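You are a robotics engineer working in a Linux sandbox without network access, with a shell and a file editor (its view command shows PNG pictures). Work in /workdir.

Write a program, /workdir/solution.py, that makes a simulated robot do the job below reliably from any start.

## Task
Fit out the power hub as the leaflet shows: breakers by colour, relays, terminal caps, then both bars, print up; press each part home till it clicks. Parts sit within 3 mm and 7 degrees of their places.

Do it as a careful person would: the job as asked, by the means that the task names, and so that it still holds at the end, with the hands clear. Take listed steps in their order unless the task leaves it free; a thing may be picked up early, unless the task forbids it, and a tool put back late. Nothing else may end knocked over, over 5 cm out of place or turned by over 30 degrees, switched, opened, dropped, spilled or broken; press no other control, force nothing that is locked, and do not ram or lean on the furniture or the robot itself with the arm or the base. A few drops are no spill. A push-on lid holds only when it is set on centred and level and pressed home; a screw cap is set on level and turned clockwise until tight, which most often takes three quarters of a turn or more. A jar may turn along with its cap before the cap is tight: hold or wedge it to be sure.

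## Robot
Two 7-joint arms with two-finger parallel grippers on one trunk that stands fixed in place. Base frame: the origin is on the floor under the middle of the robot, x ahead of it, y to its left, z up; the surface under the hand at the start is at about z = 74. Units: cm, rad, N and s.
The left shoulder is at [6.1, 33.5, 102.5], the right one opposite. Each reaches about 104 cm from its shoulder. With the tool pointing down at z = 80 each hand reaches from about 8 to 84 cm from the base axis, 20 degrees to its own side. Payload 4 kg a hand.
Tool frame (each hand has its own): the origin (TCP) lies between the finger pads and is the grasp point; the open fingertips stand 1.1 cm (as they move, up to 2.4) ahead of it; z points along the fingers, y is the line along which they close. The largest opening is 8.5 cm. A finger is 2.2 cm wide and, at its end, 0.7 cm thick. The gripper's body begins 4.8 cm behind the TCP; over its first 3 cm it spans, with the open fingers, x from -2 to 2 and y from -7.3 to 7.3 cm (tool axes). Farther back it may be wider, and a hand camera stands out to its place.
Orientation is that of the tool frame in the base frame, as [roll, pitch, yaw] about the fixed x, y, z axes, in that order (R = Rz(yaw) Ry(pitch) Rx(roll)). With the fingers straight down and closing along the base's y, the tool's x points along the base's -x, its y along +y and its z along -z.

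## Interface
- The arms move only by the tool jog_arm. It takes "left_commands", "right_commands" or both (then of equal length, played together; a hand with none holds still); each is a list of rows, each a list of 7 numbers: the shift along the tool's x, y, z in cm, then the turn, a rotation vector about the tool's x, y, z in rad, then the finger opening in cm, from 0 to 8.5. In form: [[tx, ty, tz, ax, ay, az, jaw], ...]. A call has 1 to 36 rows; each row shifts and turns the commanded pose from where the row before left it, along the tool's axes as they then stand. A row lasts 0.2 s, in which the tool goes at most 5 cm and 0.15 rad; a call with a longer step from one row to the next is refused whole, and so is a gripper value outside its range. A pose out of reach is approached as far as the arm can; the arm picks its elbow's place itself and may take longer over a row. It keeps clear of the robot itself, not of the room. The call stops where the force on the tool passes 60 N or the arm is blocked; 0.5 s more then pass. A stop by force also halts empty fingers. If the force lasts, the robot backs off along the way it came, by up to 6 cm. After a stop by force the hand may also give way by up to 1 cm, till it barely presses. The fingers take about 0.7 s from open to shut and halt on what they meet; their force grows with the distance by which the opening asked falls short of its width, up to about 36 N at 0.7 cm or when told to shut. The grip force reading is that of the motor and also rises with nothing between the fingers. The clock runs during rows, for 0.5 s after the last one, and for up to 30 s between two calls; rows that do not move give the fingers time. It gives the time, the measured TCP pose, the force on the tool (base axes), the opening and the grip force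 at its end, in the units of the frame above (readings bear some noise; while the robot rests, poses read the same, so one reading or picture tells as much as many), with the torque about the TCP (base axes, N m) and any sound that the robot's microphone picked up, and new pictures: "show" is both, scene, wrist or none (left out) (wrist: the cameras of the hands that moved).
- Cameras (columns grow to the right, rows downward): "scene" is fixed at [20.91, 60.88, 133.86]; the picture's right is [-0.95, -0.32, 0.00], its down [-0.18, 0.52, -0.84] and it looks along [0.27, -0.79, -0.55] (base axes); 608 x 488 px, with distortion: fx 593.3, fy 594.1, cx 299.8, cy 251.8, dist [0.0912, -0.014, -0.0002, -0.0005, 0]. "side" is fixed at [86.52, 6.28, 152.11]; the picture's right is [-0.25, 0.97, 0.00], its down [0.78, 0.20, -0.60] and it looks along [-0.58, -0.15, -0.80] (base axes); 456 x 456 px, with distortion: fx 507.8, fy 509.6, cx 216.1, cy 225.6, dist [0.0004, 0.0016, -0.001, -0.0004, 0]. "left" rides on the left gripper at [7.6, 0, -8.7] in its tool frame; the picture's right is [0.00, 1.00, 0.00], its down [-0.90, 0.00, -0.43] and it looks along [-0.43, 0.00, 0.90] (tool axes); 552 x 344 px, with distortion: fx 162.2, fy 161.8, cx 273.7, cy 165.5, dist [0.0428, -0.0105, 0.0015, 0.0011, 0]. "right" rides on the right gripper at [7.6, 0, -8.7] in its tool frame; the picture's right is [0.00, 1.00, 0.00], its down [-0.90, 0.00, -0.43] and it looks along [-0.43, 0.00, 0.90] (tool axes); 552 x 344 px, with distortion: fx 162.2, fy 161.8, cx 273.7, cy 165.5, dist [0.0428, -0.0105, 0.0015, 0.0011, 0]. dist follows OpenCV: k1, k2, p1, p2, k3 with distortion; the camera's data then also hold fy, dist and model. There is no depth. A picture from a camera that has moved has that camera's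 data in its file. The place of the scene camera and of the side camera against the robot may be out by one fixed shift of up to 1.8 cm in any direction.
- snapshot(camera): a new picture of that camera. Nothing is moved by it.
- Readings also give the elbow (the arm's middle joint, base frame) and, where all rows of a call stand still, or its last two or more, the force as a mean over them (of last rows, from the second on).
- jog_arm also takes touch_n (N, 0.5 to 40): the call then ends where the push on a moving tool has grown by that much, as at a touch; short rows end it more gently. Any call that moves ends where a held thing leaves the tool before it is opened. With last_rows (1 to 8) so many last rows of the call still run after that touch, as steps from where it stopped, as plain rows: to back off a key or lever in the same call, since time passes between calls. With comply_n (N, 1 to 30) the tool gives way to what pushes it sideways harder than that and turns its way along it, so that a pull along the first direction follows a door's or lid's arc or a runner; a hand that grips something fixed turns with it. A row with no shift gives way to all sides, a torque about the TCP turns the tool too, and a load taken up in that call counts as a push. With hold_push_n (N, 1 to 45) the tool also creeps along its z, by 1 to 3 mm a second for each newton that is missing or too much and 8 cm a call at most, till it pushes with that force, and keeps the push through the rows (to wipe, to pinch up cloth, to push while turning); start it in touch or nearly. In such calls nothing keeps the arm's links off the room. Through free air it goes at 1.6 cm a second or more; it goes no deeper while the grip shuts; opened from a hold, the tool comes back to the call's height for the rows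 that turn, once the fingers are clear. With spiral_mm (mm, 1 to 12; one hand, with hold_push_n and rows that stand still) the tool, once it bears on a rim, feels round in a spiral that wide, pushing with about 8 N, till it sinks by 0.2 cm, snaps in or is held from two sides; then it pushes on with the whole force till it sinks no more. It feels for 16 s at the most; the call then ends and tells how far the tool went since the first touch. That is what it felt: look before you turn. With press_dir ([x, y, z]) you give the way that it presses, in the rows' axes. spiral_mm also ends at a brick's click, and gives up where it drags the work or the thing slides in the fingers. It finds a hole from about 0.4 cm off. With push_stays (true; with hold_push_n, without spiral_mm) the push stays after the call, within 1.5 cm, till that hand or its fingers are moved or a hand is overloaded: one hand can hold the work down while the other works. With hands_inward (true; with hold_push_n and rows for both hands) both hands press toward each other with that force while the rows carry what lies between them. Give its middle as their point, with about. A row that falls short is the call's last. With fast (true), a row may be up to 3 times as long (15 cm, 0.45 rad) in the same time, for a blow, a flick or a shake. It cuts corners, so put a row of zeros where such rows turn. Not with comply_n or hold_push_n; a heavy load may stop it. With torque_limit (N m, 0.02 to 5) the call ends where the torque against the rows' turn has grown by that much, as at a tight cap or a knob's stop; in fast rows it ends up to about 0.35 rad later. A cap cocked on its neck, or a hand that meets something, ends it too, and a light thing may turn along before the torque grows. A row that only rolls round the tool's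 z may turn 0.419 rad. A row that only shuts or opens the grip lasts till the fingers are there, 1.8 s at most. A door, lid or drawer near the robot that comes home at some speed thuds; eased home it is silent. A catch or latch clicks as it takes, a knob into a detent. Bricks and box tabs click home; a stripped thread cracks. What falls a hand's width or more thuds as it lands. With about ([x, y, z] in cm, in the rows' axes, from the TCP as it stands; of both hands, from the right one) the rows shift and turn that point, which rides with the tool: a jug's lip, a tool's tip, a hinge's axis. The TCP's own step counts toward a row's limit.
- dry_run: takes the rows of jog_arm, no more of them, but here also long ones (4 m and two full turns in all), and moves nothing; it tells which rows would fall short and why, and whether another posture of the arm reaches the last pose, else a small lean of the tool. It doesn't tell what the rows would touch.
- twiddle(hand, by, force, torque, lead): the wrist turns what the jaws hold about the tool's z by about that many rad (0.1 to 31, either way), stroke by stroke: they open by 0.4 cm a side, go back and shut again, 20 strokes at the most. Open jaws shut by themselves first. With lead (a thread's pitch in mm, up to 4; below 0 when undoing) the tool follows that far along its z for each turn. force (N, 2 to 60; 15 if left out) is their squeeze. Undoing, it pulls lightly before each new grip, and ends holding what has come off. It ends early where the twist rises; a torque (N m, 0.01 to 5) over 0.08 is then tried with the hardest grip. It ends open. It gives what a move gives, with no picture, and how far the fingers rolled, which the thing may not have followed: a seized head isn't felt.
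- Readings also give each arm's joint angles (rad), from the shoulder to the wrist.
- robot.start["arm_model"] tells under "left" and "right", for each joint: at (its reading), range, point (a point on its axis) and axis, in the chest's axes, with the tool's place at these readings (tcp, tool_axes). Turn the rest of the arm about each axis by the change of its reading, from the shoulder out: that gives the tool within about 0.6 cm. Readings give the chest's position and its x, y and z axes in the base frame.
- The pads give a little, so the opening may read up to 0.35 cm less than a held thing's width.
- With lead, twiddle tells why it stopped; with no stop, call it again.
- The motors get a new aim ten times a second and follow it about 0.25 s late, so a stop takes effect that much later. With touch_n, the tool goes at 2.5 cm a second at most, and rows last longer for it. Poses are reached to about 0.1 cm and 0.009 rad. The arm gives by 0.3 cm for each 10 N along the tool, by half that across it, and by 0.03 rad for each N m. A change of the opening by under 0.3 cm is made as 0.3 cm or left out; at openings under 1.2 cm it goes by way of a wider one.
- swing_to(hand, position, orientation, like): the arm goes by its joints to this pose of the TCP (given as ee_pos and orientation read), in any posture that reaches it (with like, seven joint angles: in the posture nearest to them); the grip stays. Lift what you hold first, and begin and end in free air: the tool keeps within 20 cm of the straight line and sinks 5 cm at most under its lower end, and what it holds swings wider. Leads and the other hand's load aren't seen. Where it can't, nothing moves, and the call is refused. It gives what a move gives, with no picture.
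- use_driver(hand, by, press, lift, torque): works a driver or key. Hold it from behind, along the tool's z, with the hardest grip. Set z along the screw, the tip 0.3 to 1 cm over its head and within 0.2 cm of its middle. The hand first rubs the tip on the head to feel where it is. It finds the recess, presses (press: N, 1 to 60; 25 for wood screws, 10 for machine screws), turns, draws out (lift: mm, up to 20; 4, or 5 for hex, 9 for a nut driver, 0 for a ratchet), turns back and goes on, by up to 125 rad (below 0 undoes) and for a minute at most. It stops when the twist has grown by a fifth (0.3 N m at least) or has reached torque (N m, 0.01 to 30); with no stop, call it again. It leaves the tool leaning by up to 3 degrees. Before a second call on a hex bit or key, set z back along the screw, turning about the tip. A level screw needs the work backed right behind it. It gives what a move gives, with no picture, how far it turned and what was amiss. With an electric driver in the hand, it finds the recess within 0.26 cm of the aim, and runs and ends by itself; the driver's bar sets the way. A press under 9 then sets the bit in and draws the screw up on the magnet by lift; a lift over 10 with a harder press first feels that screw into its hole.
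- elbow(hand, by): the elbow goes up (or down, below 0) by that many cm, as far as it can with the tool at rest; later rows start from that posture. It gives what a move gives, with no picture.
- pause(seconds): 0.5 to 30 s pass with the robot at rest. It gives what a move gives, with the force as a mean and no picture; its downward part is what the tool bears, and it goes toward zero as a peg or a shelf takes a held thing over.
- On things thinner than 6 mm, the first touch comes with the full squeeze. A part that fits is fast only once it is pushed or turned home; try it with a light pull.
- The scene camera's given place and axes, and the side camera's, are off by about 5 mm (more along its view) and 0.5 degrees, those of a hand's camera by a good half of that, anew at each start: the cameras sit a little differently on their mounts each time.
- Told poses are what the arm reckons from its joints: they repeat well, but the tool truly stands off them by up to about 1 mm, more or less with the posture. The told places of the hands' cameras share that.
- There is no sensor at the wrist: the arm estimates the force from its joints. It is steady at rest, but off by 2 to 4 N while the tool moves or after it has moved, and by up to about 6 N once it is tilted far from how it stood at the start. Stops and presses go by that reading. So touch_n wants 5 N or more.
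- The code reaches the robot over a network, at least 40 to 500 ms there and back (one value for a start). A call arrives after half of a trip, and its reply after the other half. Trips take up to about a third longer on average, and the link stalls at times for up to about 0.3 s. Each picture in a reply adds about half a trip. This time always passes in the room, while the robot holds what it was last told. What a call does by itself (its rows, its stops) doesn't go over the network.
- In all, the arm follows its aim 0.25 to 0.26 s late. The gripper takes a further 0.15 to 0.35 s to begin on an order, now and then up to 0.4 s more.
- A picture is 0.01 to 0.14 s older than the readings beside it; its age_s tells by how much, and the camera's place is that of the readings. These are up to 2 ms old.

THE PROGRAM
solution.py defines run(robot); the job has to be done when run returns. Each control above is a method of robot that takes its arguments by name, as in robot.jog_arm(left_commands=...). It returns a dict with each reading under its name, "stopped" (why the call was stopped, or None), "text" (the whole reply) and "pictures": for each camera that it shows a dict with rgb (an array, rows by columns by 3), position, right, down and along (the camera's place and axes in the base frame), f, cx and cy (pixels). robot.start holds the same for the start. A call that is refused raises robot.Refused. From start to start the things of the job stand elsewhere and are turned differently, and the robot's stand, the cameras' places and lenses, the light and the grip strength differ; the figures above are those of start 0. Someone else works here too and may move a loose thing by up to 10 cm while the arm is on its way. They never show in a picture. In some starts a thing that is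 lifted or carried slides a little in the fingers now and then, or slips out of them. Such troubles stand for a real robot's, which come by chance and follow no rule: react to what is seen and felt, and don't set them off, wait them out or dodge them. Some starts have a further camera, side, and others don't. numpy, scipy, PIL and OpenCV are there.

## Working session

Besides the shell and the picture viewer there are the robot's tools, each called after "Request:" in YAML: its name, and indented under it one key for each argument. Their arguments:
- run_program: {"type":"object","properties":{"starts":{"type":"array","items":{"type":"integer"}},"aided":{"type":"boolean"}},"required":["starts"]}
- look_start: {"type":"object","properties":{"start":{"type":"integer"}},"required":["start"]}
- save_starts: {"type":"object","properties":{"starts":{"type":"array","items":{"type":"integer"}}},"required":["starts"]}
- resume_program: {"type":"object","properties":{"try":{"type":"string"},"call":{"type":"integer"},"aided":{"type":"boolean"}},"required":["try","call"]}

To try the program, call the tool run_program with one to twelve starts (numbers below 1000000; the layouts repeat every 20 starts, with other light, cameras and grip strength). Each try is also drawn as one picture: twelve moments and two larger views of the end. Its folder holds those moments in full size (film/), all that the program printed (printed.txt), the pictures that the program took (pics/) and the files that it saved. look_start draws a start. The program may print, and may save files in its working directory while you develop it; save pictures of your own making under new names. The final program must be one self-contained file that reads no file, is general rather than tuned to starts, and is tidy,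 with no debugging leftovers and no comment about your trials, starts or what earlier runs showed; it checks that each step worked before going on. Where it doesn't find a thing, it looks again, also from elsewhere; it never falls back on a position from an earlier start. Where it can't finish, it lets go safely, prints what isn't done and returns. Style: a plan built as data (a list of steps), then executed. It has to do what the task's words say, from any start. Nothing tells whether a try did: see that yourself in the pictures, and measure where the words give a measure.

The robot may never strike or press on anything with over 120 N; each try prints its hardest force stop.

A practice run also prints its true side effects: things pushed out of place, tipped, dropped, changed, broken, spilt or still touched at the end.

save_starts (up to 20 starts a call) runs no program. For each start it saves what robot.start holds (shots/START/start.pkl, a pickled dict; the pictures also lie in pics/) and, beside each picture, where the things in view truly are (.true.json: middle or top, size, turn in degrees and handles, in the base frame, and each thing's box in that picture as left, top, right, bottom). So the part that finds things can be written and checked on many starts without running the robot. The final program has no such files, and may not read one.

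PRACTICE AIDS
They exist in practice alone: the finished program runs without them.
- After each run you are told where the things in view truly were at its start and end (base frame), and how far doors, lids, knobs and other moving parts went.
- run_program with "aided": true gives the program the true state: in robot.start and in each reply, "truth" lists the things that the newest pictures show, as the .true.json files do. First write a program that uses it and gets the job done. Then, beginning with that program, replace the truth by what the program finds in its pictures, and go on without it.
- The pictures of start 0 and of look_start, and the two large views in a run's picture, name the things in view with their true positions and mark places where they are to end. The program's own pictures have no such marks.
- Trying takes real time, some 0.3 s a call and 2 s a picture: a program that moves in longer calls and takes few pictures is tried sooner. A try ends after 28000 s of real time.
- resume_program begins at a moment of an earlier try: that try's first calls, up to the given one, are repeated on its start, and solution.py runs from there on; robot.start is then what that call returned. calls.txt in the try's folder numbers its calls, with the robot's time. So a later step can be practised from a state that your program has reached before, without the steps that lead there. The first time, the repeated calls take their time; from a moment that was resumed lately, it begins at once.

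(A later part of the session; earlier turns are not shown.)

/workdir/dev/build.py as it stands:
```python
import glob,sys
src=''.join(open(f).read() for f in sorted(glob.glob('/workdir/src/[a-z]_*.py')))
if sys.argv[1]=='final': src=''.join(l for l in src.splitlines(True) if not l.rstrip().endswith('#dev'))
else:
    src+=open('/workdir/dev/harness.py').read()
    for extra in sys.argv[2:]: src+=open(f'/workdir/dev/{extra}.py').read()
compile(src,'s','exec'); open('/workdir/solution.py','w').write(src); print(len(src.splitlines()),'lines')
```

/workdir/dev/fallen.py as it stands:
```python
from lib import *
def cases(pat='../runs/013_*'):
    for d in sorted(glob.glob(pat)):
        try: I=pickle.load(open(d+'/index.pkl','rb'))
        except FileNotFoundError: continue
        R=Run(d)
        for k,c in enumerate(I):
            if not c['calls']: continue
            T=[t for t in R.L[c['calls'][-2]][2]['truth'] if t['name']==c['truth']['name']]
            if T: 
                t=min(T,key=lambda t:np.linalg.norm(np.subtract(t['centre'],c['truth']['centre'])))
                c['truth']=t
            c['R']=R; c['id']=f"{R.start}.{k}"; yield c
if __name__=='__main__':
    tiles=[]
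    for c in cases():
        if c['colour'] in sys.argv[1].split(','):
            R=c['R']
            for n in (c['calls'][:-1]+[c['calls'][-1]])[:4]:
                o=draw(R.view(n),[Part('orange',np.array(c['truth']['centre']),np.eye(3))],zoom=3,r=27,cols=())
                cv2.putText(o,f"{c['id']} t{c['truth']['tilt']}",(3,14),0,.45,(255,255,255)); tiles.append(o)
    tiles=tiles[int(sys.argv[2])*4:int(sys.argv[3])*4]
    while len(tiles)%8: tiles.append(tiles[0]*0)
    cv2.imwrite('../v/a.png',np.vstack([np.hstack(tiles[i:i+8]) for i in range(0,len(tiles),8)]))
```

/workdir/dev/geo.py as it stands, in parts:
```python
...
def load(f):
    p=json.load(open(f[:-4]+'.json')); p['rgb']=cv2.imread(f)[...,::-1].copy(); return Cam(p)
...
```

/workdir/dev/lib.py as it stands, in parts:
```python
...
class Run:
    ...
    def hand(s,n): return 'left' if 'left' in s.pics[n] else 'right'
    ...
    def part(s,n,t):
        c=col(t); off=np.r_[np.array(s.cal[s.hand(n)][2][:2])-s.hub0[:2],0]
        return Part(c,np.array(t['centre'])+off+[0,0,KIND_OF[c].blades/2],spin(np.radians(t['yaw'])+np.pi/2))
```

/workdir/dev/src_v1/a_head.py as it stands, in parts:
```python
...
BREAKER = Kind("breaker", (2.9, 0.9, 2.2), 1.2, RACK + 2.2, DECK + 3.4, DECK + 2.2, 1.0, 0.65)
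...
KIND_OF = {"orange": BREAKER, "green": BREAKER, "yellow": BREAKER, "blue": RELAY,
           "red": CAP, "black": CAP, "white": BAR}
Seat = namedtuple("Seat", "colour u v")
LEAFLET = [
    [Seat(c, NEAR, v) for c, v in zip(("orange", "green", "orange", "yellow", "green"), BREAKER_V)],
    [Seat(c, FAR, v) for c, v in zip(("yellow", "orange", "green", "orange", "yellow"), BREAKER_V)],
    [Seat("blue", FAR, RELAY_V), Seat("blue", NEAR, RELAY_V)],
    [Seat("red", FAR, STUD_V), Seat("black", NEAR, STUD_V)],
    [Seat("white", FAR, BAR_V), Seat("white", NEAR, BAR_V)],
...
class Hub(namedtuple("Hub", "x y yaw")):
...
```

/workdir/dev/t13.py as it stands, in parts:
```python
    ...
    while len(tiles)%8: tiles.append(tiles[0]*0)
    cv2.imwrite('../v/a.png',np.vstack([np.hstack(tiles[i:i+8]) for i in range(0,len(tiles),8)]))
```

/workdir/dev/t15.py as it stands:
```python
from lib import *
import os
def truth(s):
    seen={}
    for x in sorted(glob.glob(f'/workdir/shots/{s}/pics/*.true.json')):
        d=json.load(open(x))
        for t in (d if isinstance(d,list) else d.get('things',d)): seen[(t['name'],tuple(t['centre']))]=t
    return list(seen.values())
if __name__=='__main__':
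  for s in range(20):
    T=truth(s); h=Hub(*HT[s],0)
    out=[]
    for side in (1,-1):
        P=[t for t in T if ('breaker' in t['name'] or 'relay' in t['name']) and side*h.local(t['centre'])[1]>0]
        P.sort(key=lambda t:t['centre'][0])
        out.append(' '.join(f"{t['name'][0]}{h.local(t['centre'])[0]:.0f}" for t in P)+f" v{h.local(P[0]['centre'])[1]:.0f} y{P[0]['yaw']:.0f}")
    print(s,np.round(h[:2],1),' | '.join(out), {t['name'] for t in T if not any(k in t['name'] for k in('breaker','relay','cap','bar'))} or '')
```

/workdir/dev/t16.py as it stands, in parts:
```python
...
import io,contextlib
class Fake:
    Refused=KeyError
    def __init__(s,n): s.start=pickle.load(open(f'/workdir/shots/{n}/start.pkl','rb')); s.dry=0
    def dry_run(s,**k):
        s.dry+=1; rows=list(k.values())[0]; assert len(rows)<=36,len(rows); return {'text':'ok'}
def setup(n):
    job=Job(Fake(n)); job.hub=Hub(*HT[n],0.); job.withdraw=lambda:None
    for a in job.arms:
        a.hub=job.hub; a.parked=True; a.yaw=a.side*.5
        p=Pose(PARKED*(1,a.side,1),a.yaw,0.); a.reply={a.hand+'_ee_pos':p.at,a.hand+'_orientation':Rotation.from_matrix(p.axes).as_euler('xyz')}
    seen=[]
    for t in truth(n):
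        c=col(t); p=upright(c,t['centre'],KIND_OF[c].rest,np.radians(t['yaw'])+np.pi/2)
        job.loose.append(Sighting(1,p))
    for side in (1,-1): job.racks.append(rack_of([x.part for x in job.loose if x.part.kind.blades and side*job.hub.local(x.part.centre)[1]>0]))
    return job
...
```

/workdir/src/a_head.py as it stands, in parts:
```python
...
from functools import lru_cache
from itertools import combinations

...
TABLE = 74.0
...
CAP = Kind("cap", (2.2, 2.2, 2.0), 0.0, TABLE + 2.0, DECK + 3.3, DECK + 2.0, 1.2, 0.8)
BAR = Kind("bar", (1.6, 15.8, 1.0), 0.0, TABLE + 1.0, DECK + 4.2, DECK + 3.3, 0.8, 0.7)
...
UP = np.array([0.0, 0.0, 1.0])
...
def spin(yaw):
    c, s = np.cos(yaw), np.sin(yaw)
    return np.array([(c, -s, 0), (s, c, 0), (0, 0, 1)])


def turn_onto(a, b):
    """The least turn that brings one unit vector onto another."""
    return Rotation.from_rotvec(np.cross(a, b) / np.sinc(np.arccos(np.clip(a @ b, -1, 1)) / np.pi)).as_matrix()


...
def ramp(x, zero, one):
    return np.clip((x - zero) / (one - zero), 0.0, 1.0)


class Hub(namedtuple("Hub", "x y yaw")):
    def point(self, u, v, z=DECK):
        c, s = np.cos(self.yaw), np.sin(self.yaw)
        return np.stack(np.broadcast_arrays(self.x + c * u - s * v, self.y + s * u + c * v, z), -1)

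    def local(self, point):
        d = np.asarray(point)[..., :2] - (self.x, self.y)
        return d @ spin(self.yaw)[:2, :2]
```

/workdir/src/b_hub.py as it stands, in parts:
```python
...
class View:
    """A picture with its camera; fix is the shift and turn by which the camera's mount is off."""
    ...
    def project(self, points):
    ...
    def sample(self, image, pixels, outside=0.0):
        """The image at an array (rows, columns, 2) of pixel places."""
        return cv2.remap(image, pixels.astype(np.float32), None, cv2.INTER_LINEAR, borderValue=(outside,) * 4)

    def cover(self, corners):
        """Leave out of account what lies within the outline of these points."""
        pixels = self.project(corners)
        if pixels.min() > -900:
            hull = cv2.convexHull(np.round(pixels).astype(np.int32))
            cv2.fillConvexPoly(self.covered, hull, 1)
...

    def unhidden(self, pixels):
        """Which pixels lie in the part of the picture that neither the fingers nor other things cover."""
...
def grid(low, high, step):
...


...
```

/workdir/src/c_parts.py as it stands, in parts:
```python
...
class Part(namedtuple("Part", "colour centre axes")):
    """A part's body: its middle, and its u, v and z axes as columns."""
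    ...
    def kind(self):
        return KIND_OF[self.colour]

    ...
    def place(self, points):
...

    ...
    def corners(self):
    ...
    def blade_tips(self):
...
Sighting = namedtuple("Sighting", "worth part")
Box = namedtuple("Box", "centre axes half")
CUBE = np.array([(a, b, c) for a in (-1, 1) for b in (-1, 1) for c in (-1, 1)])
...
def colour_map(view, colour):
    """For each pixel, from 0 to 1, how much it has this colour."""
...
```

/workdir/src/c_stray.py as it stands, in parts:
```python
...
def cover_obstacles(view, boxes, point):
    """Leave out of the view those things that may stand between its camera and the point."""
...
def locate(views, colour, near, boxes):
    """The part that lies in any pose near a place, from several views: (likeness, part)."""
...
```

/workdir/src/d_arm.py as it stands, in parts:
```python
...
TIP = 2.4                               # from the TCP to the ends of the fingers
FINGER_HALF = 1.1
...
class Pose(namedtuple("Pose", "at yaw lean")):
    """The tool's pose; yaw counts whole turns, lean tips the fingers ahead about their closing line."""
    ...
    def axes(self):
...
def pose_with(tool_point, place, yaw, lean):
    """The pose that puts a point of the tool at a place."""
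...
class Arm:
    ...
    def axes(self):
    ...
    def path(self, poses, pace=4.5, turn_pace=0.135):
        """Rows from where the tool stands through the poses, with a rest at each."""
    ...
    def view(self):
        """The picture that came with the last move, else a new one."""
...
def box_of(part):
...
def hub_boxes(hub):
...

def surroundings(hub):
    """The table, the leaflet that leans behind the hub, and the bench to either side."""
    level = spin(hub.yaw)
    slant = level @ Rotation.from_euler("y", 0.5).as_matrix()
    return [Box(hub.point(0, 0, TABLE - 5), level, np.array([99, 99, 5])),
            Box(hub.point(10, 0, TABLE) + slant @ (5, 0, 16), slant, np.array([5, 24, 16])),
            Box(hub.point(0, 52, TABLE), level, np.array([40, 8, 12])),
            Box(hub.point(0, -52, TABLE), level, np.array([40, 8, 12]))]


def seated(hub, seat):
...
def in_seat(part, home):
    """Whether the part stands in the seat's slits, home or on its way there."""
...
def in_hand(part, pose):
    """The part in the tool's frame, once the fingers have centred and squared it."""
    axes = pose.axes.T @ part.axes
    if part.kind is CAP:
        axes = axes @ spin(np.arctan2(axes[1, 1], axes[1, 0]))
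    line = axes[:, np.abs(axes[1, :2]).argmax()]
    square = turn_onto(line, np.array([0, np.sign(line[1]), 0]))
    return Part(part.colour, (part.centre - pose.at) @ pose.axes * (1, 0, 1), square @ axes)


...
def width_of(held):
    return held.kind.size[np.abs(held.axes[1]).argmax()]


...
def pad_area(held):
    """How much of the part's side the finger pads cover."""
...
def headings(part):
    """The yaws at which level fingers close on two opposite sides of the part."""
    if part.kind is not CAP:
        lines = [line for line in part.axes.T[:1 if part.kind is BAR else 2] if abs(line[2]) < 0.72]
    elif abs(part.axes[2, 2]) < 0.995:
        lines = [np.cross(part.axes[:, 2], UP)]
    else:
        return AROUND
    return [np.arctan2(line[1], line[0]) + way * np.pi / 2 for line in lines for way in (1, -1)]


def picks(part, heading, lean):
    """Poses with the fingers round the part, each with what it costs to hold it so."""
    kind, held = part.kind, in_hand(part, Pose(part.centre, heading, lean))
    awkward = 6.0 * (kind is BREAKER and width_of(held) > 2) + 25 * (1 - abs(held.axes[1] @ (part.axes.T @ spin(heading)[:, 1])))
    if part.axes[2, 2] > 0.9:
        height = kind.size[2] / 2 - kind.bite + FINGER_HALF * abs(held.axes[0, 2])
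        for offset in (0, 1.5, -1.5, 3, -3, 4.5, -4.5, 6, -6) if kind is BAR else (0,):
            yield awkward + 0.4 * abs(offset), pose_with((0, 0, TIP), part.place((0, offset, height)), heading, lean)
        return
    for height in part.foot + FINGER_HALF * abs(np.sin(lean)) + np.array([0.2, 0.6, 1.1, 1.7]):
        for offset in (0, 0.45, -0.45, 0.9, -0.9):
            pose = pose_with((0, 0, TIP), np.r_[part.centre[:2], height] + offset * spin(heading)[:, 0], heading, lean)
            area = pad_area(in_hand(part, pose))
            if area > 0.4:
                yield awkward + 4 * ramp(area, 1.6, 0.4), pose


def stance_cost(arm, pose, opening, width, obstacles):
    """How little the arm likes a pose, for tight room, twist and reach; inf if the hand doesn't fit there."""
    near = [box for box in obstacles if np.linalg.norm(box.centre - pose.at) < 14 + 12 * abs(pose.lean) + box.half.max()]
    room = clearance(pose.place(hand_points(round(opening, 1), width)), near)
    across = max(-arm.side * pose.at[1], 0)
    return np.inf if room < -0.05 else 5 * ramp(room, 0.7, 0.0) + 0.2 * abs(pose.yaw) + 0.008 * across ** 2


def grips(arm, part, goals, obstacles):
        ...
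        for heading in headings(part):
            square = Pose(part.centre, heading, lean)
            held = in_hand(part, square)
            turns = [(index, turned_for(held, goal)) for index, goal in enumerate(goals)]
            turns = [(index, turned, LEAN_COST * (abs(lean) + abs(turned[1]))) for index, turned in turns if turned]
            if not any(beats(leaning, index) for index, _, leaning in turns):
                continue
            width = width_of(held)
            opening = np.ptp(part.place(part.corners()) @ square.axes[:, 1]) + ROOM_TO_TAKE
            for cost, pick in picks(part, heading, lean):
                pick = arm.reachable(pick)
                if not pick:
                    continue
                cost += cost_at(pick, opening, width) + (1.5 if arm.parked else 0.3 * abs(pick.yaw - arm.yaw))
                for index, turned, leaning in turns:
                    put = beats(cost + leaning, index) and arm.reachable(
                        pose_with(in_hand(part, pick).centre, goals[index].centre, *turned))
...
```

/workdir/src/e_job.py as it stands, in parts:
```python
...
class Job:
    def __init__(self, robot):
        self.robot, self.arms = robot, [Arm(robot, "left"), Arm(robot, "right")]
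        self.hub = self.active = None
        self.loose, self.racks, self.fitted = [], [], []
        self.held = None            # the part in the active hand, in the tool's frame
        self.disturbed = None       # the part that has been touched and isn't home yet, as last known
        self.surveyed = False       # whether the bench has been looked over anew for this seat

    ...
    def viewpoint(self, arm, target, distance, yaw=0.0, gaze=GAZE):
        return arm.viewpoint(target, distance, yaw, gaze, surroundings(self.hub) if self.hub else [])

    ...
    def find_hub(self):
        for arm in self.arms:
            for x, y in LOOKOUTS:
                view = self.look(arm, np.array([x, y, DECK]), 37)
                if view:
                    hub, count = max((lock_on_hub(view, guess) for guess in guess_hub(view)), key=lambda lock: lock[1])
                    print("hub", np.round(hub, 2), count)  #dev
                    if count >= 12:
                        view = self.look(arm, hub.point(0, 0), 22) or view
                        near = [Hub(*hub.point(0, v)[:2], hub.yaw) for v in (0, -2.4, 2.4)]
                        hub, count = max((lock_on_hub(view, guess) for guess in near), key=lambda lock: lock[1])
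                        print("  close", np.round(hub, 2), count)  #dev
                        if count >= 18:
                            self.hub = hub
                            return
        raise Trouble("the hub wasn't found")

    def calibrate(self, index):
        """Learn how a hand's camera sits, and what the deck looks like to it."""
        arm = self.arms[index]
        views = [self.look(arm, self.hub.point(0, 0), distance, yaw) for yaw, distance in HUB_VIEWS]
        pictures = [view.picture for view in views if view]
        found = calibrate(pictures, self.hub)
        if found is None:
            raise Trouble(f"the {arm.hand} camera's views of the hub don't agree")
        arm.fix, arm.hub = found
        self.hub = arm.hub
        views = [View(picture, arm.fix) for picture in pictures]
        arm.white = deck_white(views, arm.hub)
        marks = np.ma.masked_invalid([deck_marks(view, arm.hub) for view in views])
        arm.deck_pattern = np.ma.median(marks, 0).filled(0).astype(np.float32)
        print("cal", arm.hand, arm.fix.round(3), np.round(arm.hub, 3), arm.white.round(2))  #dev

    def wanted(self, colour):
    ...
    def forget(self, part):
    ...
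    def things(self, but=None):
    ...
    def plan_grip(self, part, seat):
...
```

```bash
cd /workdir/dev; cat > t17.py <<'E'
# offline planner test on the located drops
from t16 import *
from fallen import cases
import os
if not os.path.exists('located.pkl'):
    out=[]
    for c in cases():
        R=c['R']; t=c['truth']; views=[R.view(n) for n in c['calls'][:-1]]; hub=R.cal[R.hand(c['calls'][0])][2]
        tc=np.array(t['centre'])+np.r_[np.array(hub[:2])-R.hub0[:2],0]
        known=[seated(hub,Seat(*s)) for s in c['fitted']]+[p for p in (Part(*x) for x in c['loose']) if np.linalg.norm(p.centre-tc)>1.5 and p.kind.blades]
        for v in views:
            for p in known:
                if p.colour==c['colour']: v.cover(p.place(p.corners()))
        sc,p=locate(views,c['colour'],tc,hub_boxes(hub)+[box_of(p) for p in known]+[Box(*b) for b in c['racks']])
        if p: out.append((c['id'],R.start%20,tuple(hub),tuple(p),c['fitted'],c['loose']))
    pickle.dump(out,open('located.pkl','wb'))
L=pickle.load(open('located.pkl','rb'))
for id,n,hub,p,fitted,loose in L[int(sys.argv[1])::int(sys.argv[2])]:
    job=setup(n); job.hub=Hub(*hub); p=Part(*p)
    job.fitted=[Seat(*s) for s in fitted]; job.loose=[Sighting(1,Part(*x)) for x in loose]; job.forget(p); job.loose.append(Sighting(9,p))
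    if p.kind is not BREAKER: job.fitted=[s for g in LEAFLET for s in g if KIND_OF[s.colour] is BREAKER]
    seat=job.wanted(p.colour)[-1]; t0=time.time(); out=[]
    head=f"{id} {p.colour[:3]} {job.hub.local(p.centre).round(0)} foot {p.foot:.1f} up {p.axes[2].round(1)}"
    for k in range(4):
        if in_seat(p,seated(job.hub,seat)): out.append('INSEAT'); break
        try: g=job.plan_grip(p,seat)
        except Trouble: out.append('FAIL'); break
        out.append(f"{g.arm.hand[0]}{g.cost:.0f} {g.pick.lean:.2f}>{g.put.lean:.2f}")
        if in_seat(g.goal,seated(job.hub,seat)): break
        job.forget(p); p=g.goal; job.loose.append(Sighting(9,p)); out.append(f"up{p.axes[2].round(0).astype(int)}")
    else: out.append('LOOP')
    print(head,'|',' '.join(out),f'{time.time()-t0:.0f}s dry {job.robot.dry}',flush=True)
E
timeout 200 python3 t17.py 0 100; (timeout 350 python3 t17.py 1 2 > o1.txt 2>&1 & timeout 350 python3 t17.py 2 2 > o2.txt 2>&1; wait); cat o1.txt o2.txt | sort -k2,2 -s | sed 's/  */ /g'
```

```text
103.0 yel [-10. -14.] foot 74.0 up [ 0.  1. -0.] | r13 0.00>-0.00 up[0 1 0] r24 0.50>-1.07 3s dry 20
103.7 bla [-14. -4.] foot 74.0 up [-0. 0. -1.] | r20 0.50>-1.07 up[ 0 -1 0] l16 0.50>-1.07 up[0 0 1] l2 0.00>0.00 17s dry 295
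106.6 bla [-14. 1.] foot 74.0 up [ 0. 0. -1.] | l21 0.50>-1.07 up[ 0 -1 0] l15 0.50>-1.07 up[0 0 1] l2 0.00>0.00 15s dry 217
108.6 bla [-13. -3.] foot 74.0 up [ 0. 0. -1.] | l18 -1.10>0.47 up[0 1 0] l16 0.50>-1.07 up[0 0 1] l2 0.00>0.00 15s dry 243
116.6 bla [-5. 15.] foot 74.0 up [0.7 0.7 0. ] | l13 0.00>0.00 up[ 0 -1 0] l15 0.60>-0.97 up[0 0 1] l3 0.05>0.05 11s dry 103
111.7 bla [-18. -13.] foot 74.0 up [ 0. -0. 1.] | l4 0.00>0.00 1s dry 0
118.6 bla [-21. -20.] foot 74.0 up [ 1. -0.1 0. ] | r45 0.50>-1.07 up[0 0 1] r3 0.00>0.00 9s dry 26
103.5 blu [ 4. 16.] foot 74.0 up [-1. 0. -0.] | l7 0.00>0.00 up[-1 0 0] l11 -1.10>0.47 up[0 0 1] l2 0.00>0.00 9s dry 92
106.4 blu [-0. 4.] foot 77.1 up [ 0.9 -0.4 -0.1] | l10 -0.05>-0.11 up[1 0 0] l11 0.50>-1.07 up[0 0 1] l2 0.00>0.00 10s dry 94
108.4 blu [1. 2.] foot 77.2 up [-0. 1. 0.] | l12 0.30>0.30 up[0 1 0] l12 0.50>-1.07 up[0 0 1] l2 0.00>0.00 8s dry 21
111.6 blu [-3. 6.] foot 77.2 up [-0. -0. 1.] | l2 0.00>-0.00 0s dry 0
113.3 blu [-2. 5.] foot 77.2 up [ 0. 1. -0.] | l12 -1.00>0.57 up[0 0 1] l2 0.00>0.00 4s dry 59
116.4 blu [-2. 1.] foot 77.2 up [-1. -0. -0.] | r19 0.50>-1.07 up[0 0 1] r4 -0.15>-0.15 4s dry 63
118.3 blu [9. 3.] foot 74.0 up [0. 1. 0.] | FAIL 3s dry 0
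103.4 blu [ -7. -16.] foot 74.0 up [ 0. -0. -1.] | r13 -1.00>0.57 up[0 1 0] r11 -0.95>0.62 up[0 0 1] l2 0.00>0.00 10s dry 300
106.3 blu [ 2. 21.] foot 74.7 up [-0. -0. 1.] | l2 0.00>-0.00 0s dry 0
108.3 blu [ 2. 20.] foot 74.0 up [ 1. -0. -0.] | l2 0.00>0.00 up[1 0 0] l12 0.50>-1.07 up[0 0 1] l2 0.00>0.00 8s dry 24
111.5 blu [3. 6.] foot 77.2 up [-0. 0. 1.] | l2 0.00>-0.00 0s dry 0
113.2 blu [13. -1.] foot 74.0 up [-0. 1. 0.] | FAIL 4s dry 0
118.4 blu [9. 9.] foot 74.0 up [1. 0. 0.] | FAIL 2s dry 0
106.2 gre [-9. -9.] foot 74.0 up [-0. 1. 0.] | FAIL 2s dry 0
111.0 gre [-7. 21.] foot 74.7 up [ 0. -0. 1.] | l2 0.00>-0.00 0s dry 0
111.2 gre [ -9. -15.] foot 74.0 up [-0. 1. 0.] | r25 0.50>-1.07 0s dry 1
116.1 gre [-14. 8.] foot 74.0 up [ 0. -0.9 -0.4] | r15 0.40>0.02 up[ 0 -1 0] r24 0.50>-1.07 6s dry 7
118.1 gre [ -6. -15.] foot 73.9 up [0.2 1. 0.2] | r24 0.30>-1.09 0s dry 1
103.2 gre [-19. -22.] foot 75.9 up [0. 1. 0.] | r25 -1.10>0.47 0s dry 4
108.1 gre [-14. -22.] foot 74.6 up [-0. -0. 1.] | r5 0.05>0.05 0s dry 0
111.3 gre [ -9. -17.] foot 73.9 up [ 0. -0.9 -0.4] | r15 -0.40>0.03 up[ 0 -1 0] r24 0.50>-1.07 9s dry 3
103.3 ora [ 0. -8.] foot 77.2 up [-0. 1. -0.] | r14 0.00>-0.00 up[0 1 0] r24 0.50>-1.07 3s dry 16
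106.0 ora [0. 5.] foot 77.2 up [ 0. -0. -1.] | l12 -1.00>0.57 up[1 0 0] l11 -1.10>0.47 8s dry 151
108.2 ora [ -1. -14.] foot 74.0 up [ 0.2 -1. -0. ] | FAIL 2s dry 0
111.4 ora [-18. -6.] foot 74.0 up [-0. -1. 0.] | r25 0.50>-1.07 0s dry 1
113.0 ora [ 5. -9.] foot 77.2 up [-0. 1. 0.] | r19 0.00>0.00 up[0 1 0] r24 0.50>-1.07 3s dry 15
116.0 ora [-5. 22.] foot 75.9 up [-0. 1. 0.] | r31 0.50>-1.07 0s dry 1
116.3 ora [ -5. -20.] foot 75.9 up [ 0. 1. -0.] | r11 0.00>0.00 up[0 1 0] r25 0.50>-1.07 3s dry 26
118.2 ora [-0. -0.] foot 77.2 up [ 0. -1. 0.] | FAIL 2s dry 0
118.5 red [-13. 17.] foot 74.0 up [0. 0. 1.] | l6 0.00>-0.00 1s dry 0
103.6 red [-1. 6.] foot 77.2 up [ 1. 0.2 -0. ] | l36 0.50>-1.07 up[0 0 1] l2 0.00>0.00 9s dry 86
106.5 red [-23. -6.] foot 74.0 up [ 0. -0. 1.] | l3 0.00>0.00 1s dry 0
108.5 red [-17. 7.] foot 74.9 up [ 0. -0. 1.] | l3 0.00>0.00 1s dry 0
113.4 red [-15. 12.] foot 74.0 up [ 0. -0. 1.] | l3 0.00>0.00 1s dry 0
116.5 red [-21. 12.] foot 74.0 up [0. 0. 1.] | l5 0.20>0.20 1s dry 0
111.8 whi [-14. -3.] foot 74.0 up [ 0. -0. 1.] | r7 0.00>-0.00 1s dry 0
113.5 whi [-12. -2.] foot 74.0 up [ 0. -0. 1.] | r7 0.00>0.00 1s dry 0
116.8 whi [-20. -1.] foot 74.0 up [-0. -0. 1.] | r7 0.00>0.00 0s dry 0
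118.7 whi [-13. -3.] foot 74.0 up [ 0. -0. 1.] | r7 0.00>0.00 1s dry 0
103.8 whi [-12. -5.] foot 75.0 up [0. 0. 1.] | l7 0.00>-0.00 1s dry 0
106.7 whi [10. -4.] foot 74.0 up [-0. -0. 1.] | FAIL 1s dry 0
108.7 whi [-3. -2.] foot 79.4 up [-0. -0. 1.] | r7 0.00>-0.00 1s dry 0
116.7 whi [-11. 2.] foot 73.9 up [1. 0.2 0.1] | FAIL 0s dry 0
103.1 yel [-14. 6.] foot 74.0 up [-0.4 -0.9 -0. ] | l18 0.00>-0.00 up[ 0 -1 0] l24 0.60>-0.97 4s dry 31
108.0 yel [ 4. -3.] foot 77.2 up [ 0. 1. -0.] | r25 0.50>-1.07 0s dry 6
113.1 yel [ -6. -20.] foot 74.7 up [-0. -0. 1.] | r6 0.00>-0.00 0s dry 0
106.1 yel [-13. 3.] foot 74.0 up [-0. -1. -0.] | FAIL 2s dry 0
111.1 yel [-17. -22.] foot 75.5 up [ 0. -1. 0.2] | r27 0.30>-1.06 0s dry 2
118.0 yel [-8. -6.] foot 74.0 up [-0.3 1. -0. ] | FAIL 2s dry 0
```

```bash
cd /workdir/dev; cat > t18.py <<'E'
from t16 import *
L=pickle.load(open('located.pkl','rb')); tiles=[]
for id,n,hub,p,fitted,loose in L:
    if id not in sys.argv[1].split(','): continue
    job=setup(n); job.hub=Hub(*hub); p=Part(*p)
    job.fitted=[Seat(*s) for s in fitted]; job.loose=[Sighting(1,Part(*x)) for x in loose]; job.forget(p)
    im=np.full((240,240,3),255,np.uint8); px=lambda q:np.round((np.asarray(q)[...,:2]-p.centre[:2])[...,::-1]*-16+120).astype(np.int32)
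    for b in job.things():
        c=b.centre+(b.half*CUBE)@b.axes.T; h=c[:,2].max()-p.foot
        cv2.polylines(im,[cv2.convexHull(px(c))],True,(0,0,0) if h>.2 else (190,190,190))
    cv2.polylines(im,[cv2.convexHull(px(p.place(p.corners())))],True,(0,0,255),2); cv2.polylines(im,[cv2.convexHull(px(p.place(p.blade_tips())))],True,(255,0,0),2)
    cv2.putText(im,id,(3,14),0,.5,(0,128,0)); tiles.append(im)
cv2.imwrite('../v/a.png',np.hstack(tiles))
E
python3 t18.py 106.2,108.2,118.2,106.1,118.0
```

```text
(no output)
```

View /workdir/v/a.png

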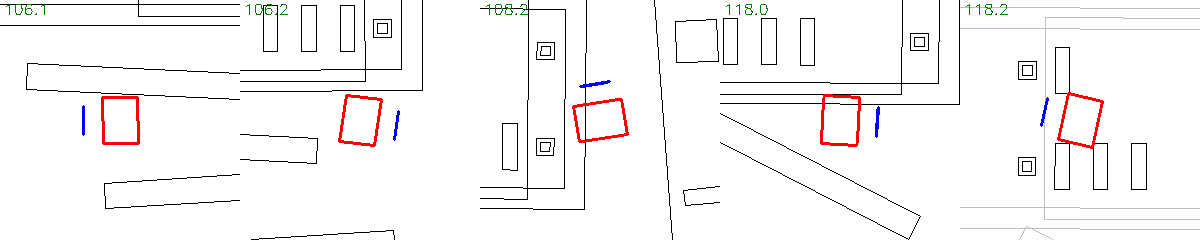

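```bash
cd /workdir; python3 - <<'E'
s=open('src/d_arm.py').read()
def rep(a,b):
    global s
    assert s.count(a)==1,(s.count(a),a); s=s.replace(a,b)
rep('''def surroundings(hub):
    """The table, the leaflet that leans behind the hub, and the bench to either side."""
    level = spin(hub.yaw)
    slant = level @ Rotation.from_euler("y", 0.5).as_matrix()
    return [Box(hub.point(0, 0, TABLE - 5), level, np.array([99, 99, 5])),
            Box(hub.point(10, 0, TABLE) + slant @ (5, 0, 16), slant, np.array([5, 24, 16])),''','''def surroundings(hub, leaflet_u=10.0, leaflet_yaw=0.0):
    """The table, the leaflet that leans behind the hub, and the bench to either side."""
    level = spin(hub.yaw)
    slant = spin(hub.yaw + leaflet_yaw) @ Rotation.from_euler("y", 0.5).as_matrix()
    return [Box(hub.point(0, 0, TABLE - 5), level, np.array([99, 99, 5])),
            Box(hub.point(leaflet_u, 0, TABLE) + slant @ (5, 0, 16), slant, np.array([5, 24, 16])),''')
rep('''    line = axes[:, np.abs(axes[1, :2]).argmax()]
    square = turn_onto(line, np.array([0, np.sign(line[1]), 0]))
    return Part(part.colour, (part.centre - pose.at) @ pose.axes * (1, 0, 1), square @ axes)
''','''    line = axes[:, np.abs(axes[1]).argmax()]
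    axes = turn_onto(line, np.array([0, np.sign(line[1]), 0])) @ axes
    x, _, z = (part.centre - pose.at) @ pose.axes
    return Part(part.colour, np.array([x, axes[1, 2] * part.kind.blades / 2, z]), axes)
''')
rep('''    return held.kind.size[np.abs(held.axes[1]).argmax()]
''','''    return float(np.add(held.kind.size, (0, 0, held.kind.blades))[np.abs(held.axes[1]).argmax()])
''')
rep('''part.axes.T[:1 if part.kind is BAR else 2] if abs(line[2]) < 0.72]''','''part.axes.T[:1 if part.kind is BAR else 3] if abs(line[2]) < 0.6]''')
a=s.index('def picks('); b=s.index('def stance_cost')
s=s[:a]+'''def picks(part, heading, lean):
    """Poses with the fingers round the part, each with what it costs to hold it so."""
    kind, held = part.kind, in_hand(part, Pose(part.centre, heading, lean))
    ahead, across, _ = spin(heading).T
    by_blades, by_ends = abs(held.axes[1, 2]) > 0.5, kind is BREAKER and abs(held.axes[1, 0]) > 0.5
    askew = 0.0 if kind is CAP else 1 - np.abs(across @ part.axes).max()
    awkward = 10.0 * by_blades + 6.0 * by_ends + 50 * askew
    if part.axes[2, 2] > 0.9:
        height = kind.size[2] / 2 - kind.bite + FINGER_HALF * abs(held.axes[0, 2])
        for offset in (0, 1.5, -1.5, 3, -3, 4.5, -4.5, 6, -6) if kind is BAR else (0,):
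            yield awkward + 0.4 * abs(offset), pose_with((0, 0, TIP), part.place((0, offset, height)), heading, lean)
        return
    middle = (part.centre - held.centre[1] * across) * (1, 1, 0) + (part.foot + FINGER_HALF * abs(np.sin(lean))) * UP
    places = [(0, 0.08)] if by_blades else product((0, 0.45, -0.45, 0.9, -0.9), (0.15, 0.45, 1.0, 1.6))
    for offset, height in places:
        pose = pose_with((0, 0, TIP), middle + offset * ahead + height * UP, heading, lean)
        area = pad_area(in_hand(part, pose))
        if area > (1.3 if by_blades else 0.4):
            yield awkward + 5 * ramp(area, 1.6, 0.4), pose


'''+s[b:]
rep('np.ptp(part.place(part.corners()) @ square.axes[:, 1])','np.ptp(part.place(np.r_[part.corners(), part.blade_tips()]) @ square.axes[:, 1])')
open('src/d_arm.py','w').write(s)
s=open('src/a_head.py').read(); rep('import combinations','import combinations, product'); open('src/a_head.py','w').write(s)
s=open('src/c_parts.py').read()
s+='''

def leaflet_foot(views, hub):
    """Where the wood ends behind the hub: the u and the yaw of the leaflet's lower edge."""
    u, v = grid((7.6, -16), (20, 16), 0.2)
    wood = np.zeros(u.shape)
    for view in views:
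        cover_obstacles(view, hub_boxes(hub), hub.point(8, 0, TABLE))
        pixels = view.project(hub.point(u, v, TABLE))
        wood += (view.sample(colour_map(view, "wood"), pixels) - 0.3) * view.unhidden(pixels)
    edges = product(np.arange(9, 18, 0.2), np.arange(-0.2, 0.21, 0.01))
    return max(edges, key=lambda edge: wood[u < edge[0] - edge[1] * v].sum())
'''
open('src/c_parts.py','w').write(s)
s=open('src/e_job.py').read()
rep('''        self.loose, self.racks, self.fitted = [], [], []
''','''        self.loose, self.racks, self.fitted, self.room = [], [], [], []
''')
rep('surroundings(self.hub) if self.hub else []','self.room')
rep('''                            self.hub = hub
''','''                            self.hub, self.room = hub, surroundings(hub)
''')
s=s.replace('surroundings(self.hub)','self.room')
rep('''        print("cal", arm.hand''','''        self.room = surroundings(arm.hub, *leaflet_foot([View(picture, arm.fix, arm.white) for picture in pictures], arm.hub))
        print("cal", arm.hand''')
open('src/e_job.py','w').write(s)
E
cd dev; sed -i 's/job.withdraw=lambda:None/job.withdraw=lambda:None; job.room=surroundings(job.hub,*FOOT.get(n,(10,0)))/; s/^class Fake/import os\nFOOT=pickle.load(open("foot.pkl","rb")) if os.path.exists("foot.pkl") else {}\nclass Fake/' t16.py
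cat > t19.py <<'E'
from lib import *
F={}; tiles=[]
for d in sorted(glob.glob('../runs/01[0-3]_*')):
    try: R=Run(d)
    except Exception: continue
    if R.start%20 in F: continue
    out=[]
    for h in ('left','right'):
        ns=[n for n in R.pics if R.hand(n)==h]; ns=ns[2:6] if h=='left' else ns[:4]
        hub=R.cal[h][2]; vs=[R.view(n) for n in ns]; e=leaflet_foot(vs,hub); out.append(np.round(e,2))
    F[R.start%20]=e; print(R.start,*out,end=' | ')
    v=vs[1]; im=v.picture['rgb'][...,::-1].copy(); vv=np.linspace(-20,20,15)
    for q in v.project(hub.point(e[0]-e[1]*vv,vv,TABLE)): cv2.circle(im,tuple(q.round().astype(int)),2,(0,0,255),-1)
    tiles.append(cv2.resize(im[:220,60:500],(300,150)))
pickle.dump(F,open('foot.pkl','wb'))
while len(tiles)%4: tiles.append(tiles[0]*0)
cv2.imwrite('../v/a.png',np.vstack([np.hstack(tiles[i:i+4]) for i in range(0,len(tiles),4)]))
E
python3 t19.py
```

```text
1 [13.2   0.06] [13.2   0.06] | 15 [15.2   0.09] [15.2  0.1] | Traceback (most recent call last):
  File "/workdir/dev/t19.py", line 10, in <module>
    hub=R.cal[h][2]; vs=[R.view(n) for n in ns]; e=leaflet_foot(vs,hub); out.append(np.round(e,2))
        ~~~~~^^^
KeyError: 'left'
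```

View /workdir/v/a.png

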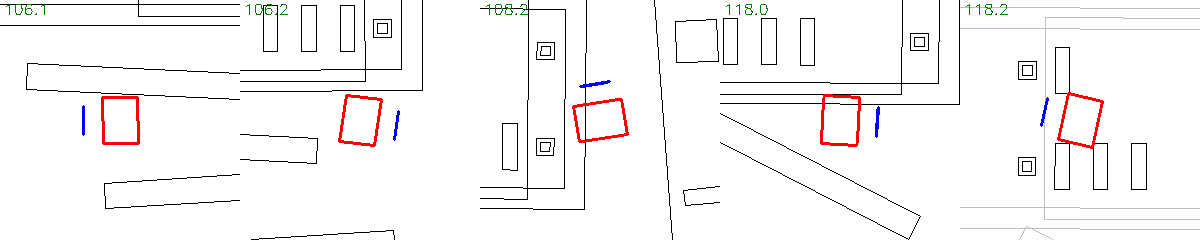

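```bash
cd /workdir/dev; sed -i 's/if R.start%20 in F: continue/if R.start%20 in F or len(R.cal)<2: continue/' t19.py; python3 t19.py
```

```text
1 [13.2   0.06] [13.2   0.06] | 15 [15.2   0.09] [15.2  0.1] | 2 [13.4   0.11] [13.4   0.12] | 3 [11.6   0.15] [11.6   0.15] | 13 [15.8  -0.18] [16.   -0.17] | 16 [15.6   0.04] [15.8   0.04] | 17 [13.4  -0.08] [13.6  -0.07] | 18 [10.6  0. ] [10.6  0. ] | 4 [14.2  -0.16] [14.4  -0.15] | 5 [13.4   0.05] [13.6   0.06] | 8 [15.6  0.2] [15.   0.2] | 9 [15.   -0.18] [15.   -0.18] | 0 [10.6  -0.07] [10.6  -0.07] | 10 [16.8 -0.2] [16.8 -0.2] | 11 [15.6  -0.19] [15.6  -0.18] | 12 [11.6  -0.04] [11.6  -0.04] | 14 [17.4  -0.16] [17.4  -0.15] | 19 [12.6 -0.2] [13.  -0.2] | 6 [15.8  -0.09] [15.8  -0.08] | 7 [10.2 -0.1] [10.2 -0.1] | 
```

View /workdir/v/a.png

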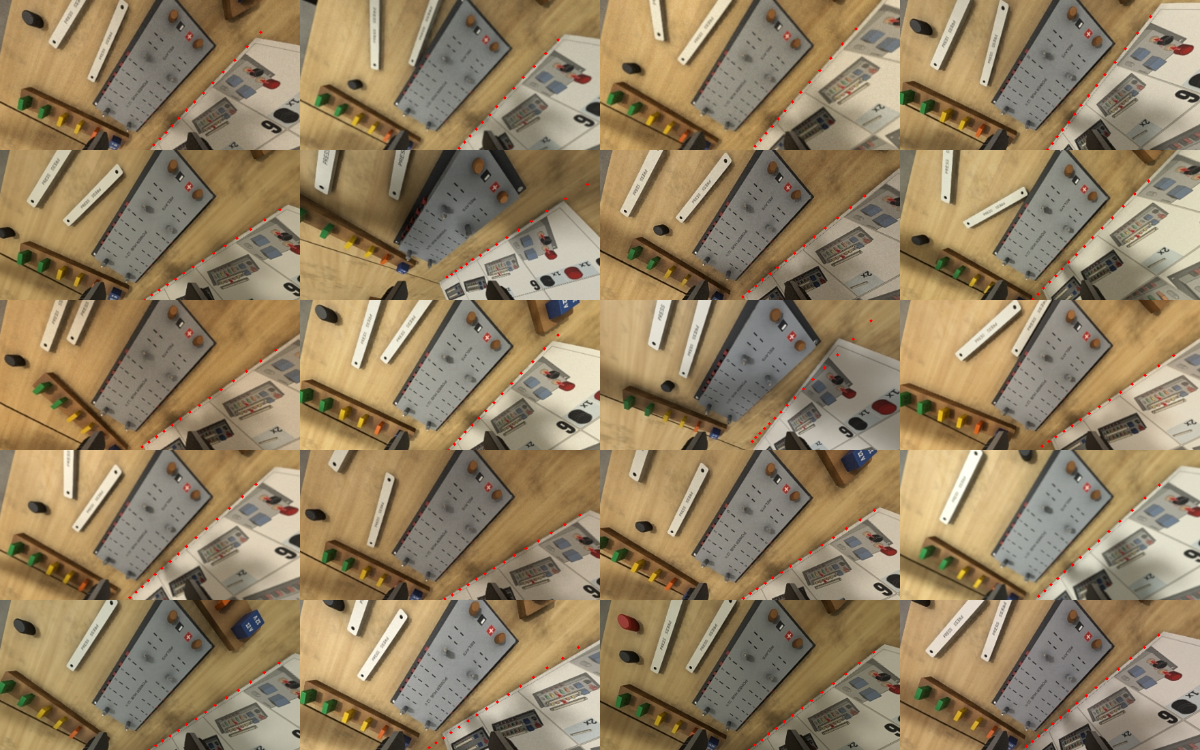

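```bash
cd /workdir; python3 - <<'E'
s=open('src/c_parts.py').read()
s=s.replace('u, v = grid((7.6, -16), (20, 16), 0.2)','u, v = grid((7.6, -16), (24, 16), 0.25)').replace('product(np.arange(9, 18, 0.2), np.arange(-0.2, 0.21, 0.01))','product(np.arange(9, 21, 0.2), np.arange(-0.5, 0.51, 0.015))').replace('edge[0] - edge[1] * v]','edge[0] - np.tan(edge[1]) * v]')
open('src/c_parts.py','w').write(s)
E
cd dev; python3 t19.py; echo; (timeout 500 python3 t17.py 0 2 > o1.txt 2>&1 & timeout 500 python3 t17.py 1 2 > o2.txt 2>&1; wait); cat o1.txt o2.txt | sort -k2,2 -s | sed 's/  */ /g' | grep -E "FAIL|LOOP|Error|^(106.2|108.2|118.2|106.1|118.0|118.3|113.2|118.4|106.7|116.7)"
```

```text
1 [13.2   0.06] [13.2   0.07] | 15 [15.2   0.09] [15.2  0.1] | 2 [13.4  0.1] [13.4   0.12] | 3 [11.6   0.15] [11.6   0.15] | 13 [15.8  -0.17] [16.   -0.17] | 16 [15.6   0.04] [15.8   0.04] | 17 [13.4  -0.08] [13.6  -0.08] | 18 [10.4   0.01] [10.4 -0. ] | 4 [14.2  -0.15] [14.4  -0.15] | 5 [13.4   0.06] [13.6   0.06] | 8 [14.6   0.34] [14.8   0.34] | 9 [15.   -0.18] [15.   -0.17] | 0 [10.6  -0.06] [10.6  -0.06] | 10 [16.8  -0.21] [16.8 -0.2] | 11 [15.6  -0.18] [15.6  -0.18] | 12 [11.6  -0.05] [11.6  -0.03] | 14 [17.4  -0.15] [17.4  -0.15] | 19 [12.6  -0.24] [12.6  -0.26] | 6 [15.8  -0.09] [15.8  -0.08] | 7 [10.2  -0.09] [10.2  -0.09] | 
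113.2 blu [13. -1.] foot 74.0 up [-0. 1. 0.] | r12 0.55>-1.02 up[0 0 1] l2 0.00>0.00 4s dry 82
118.4 blu [9. 9.] foot 74.0 up [1. 0. 0.] | r10 -0.25>-0.25 up[1 0 0] l13 0.50>-1.07 up[0 0 1] l2 0.00>0.00 8s dry 282
118.3 blu [9. 3.] foot 74.0 up [0. 1. 0.] | r21 0.10>0.10 up[0 1 0] r11 -1.10>0.47 up[0 0 1] r2 0.00>0.00 10s dry 251
106.2 gre [-9. -9.] foot 74.0 up [-0. 1. 0.] | r20 0.00>-0.00 up[0 1 0] r25 0.50>-1.07 4s dry 7
118.2 ora [-0. -0.] foot 77.2 up [ 0. -1. 0.] | FAIL 2s dry 0
108.2 ora [ -1. -14.] foot 74.0 up [ 0.2 -1. -0. ] | r22 -0.25>-0.02 up[ 0 -1 0] r25 0.50>-1.07 3s dry 11
106.7 whi [10. -4.] foot 74.0 up [-0. -0. 1.] | r9 -0.20>-0.20 0s dry 0
116.7 whi [-11. 2.] foot 73.9 up [1. 0.2 0.1] | FAIL 0s dry 0
106.1 yel [-13. 3.] foot 74.0 up [-0. -1. -0.] | l20 0.00>-0.00 up[ 0 -1 0] l26 0.60>-0.97 3s dry 20
118.0 yel [-8. -6.] foot 74.0 up [-0.3 1. -0. ] | r22 0.25>-0.02 up[0 1 0] r25 0.50>-1.07 4s dry 23
```

```bash
cd /workdir; python3 dev/build.py dev
```

```text
1795 lines
```

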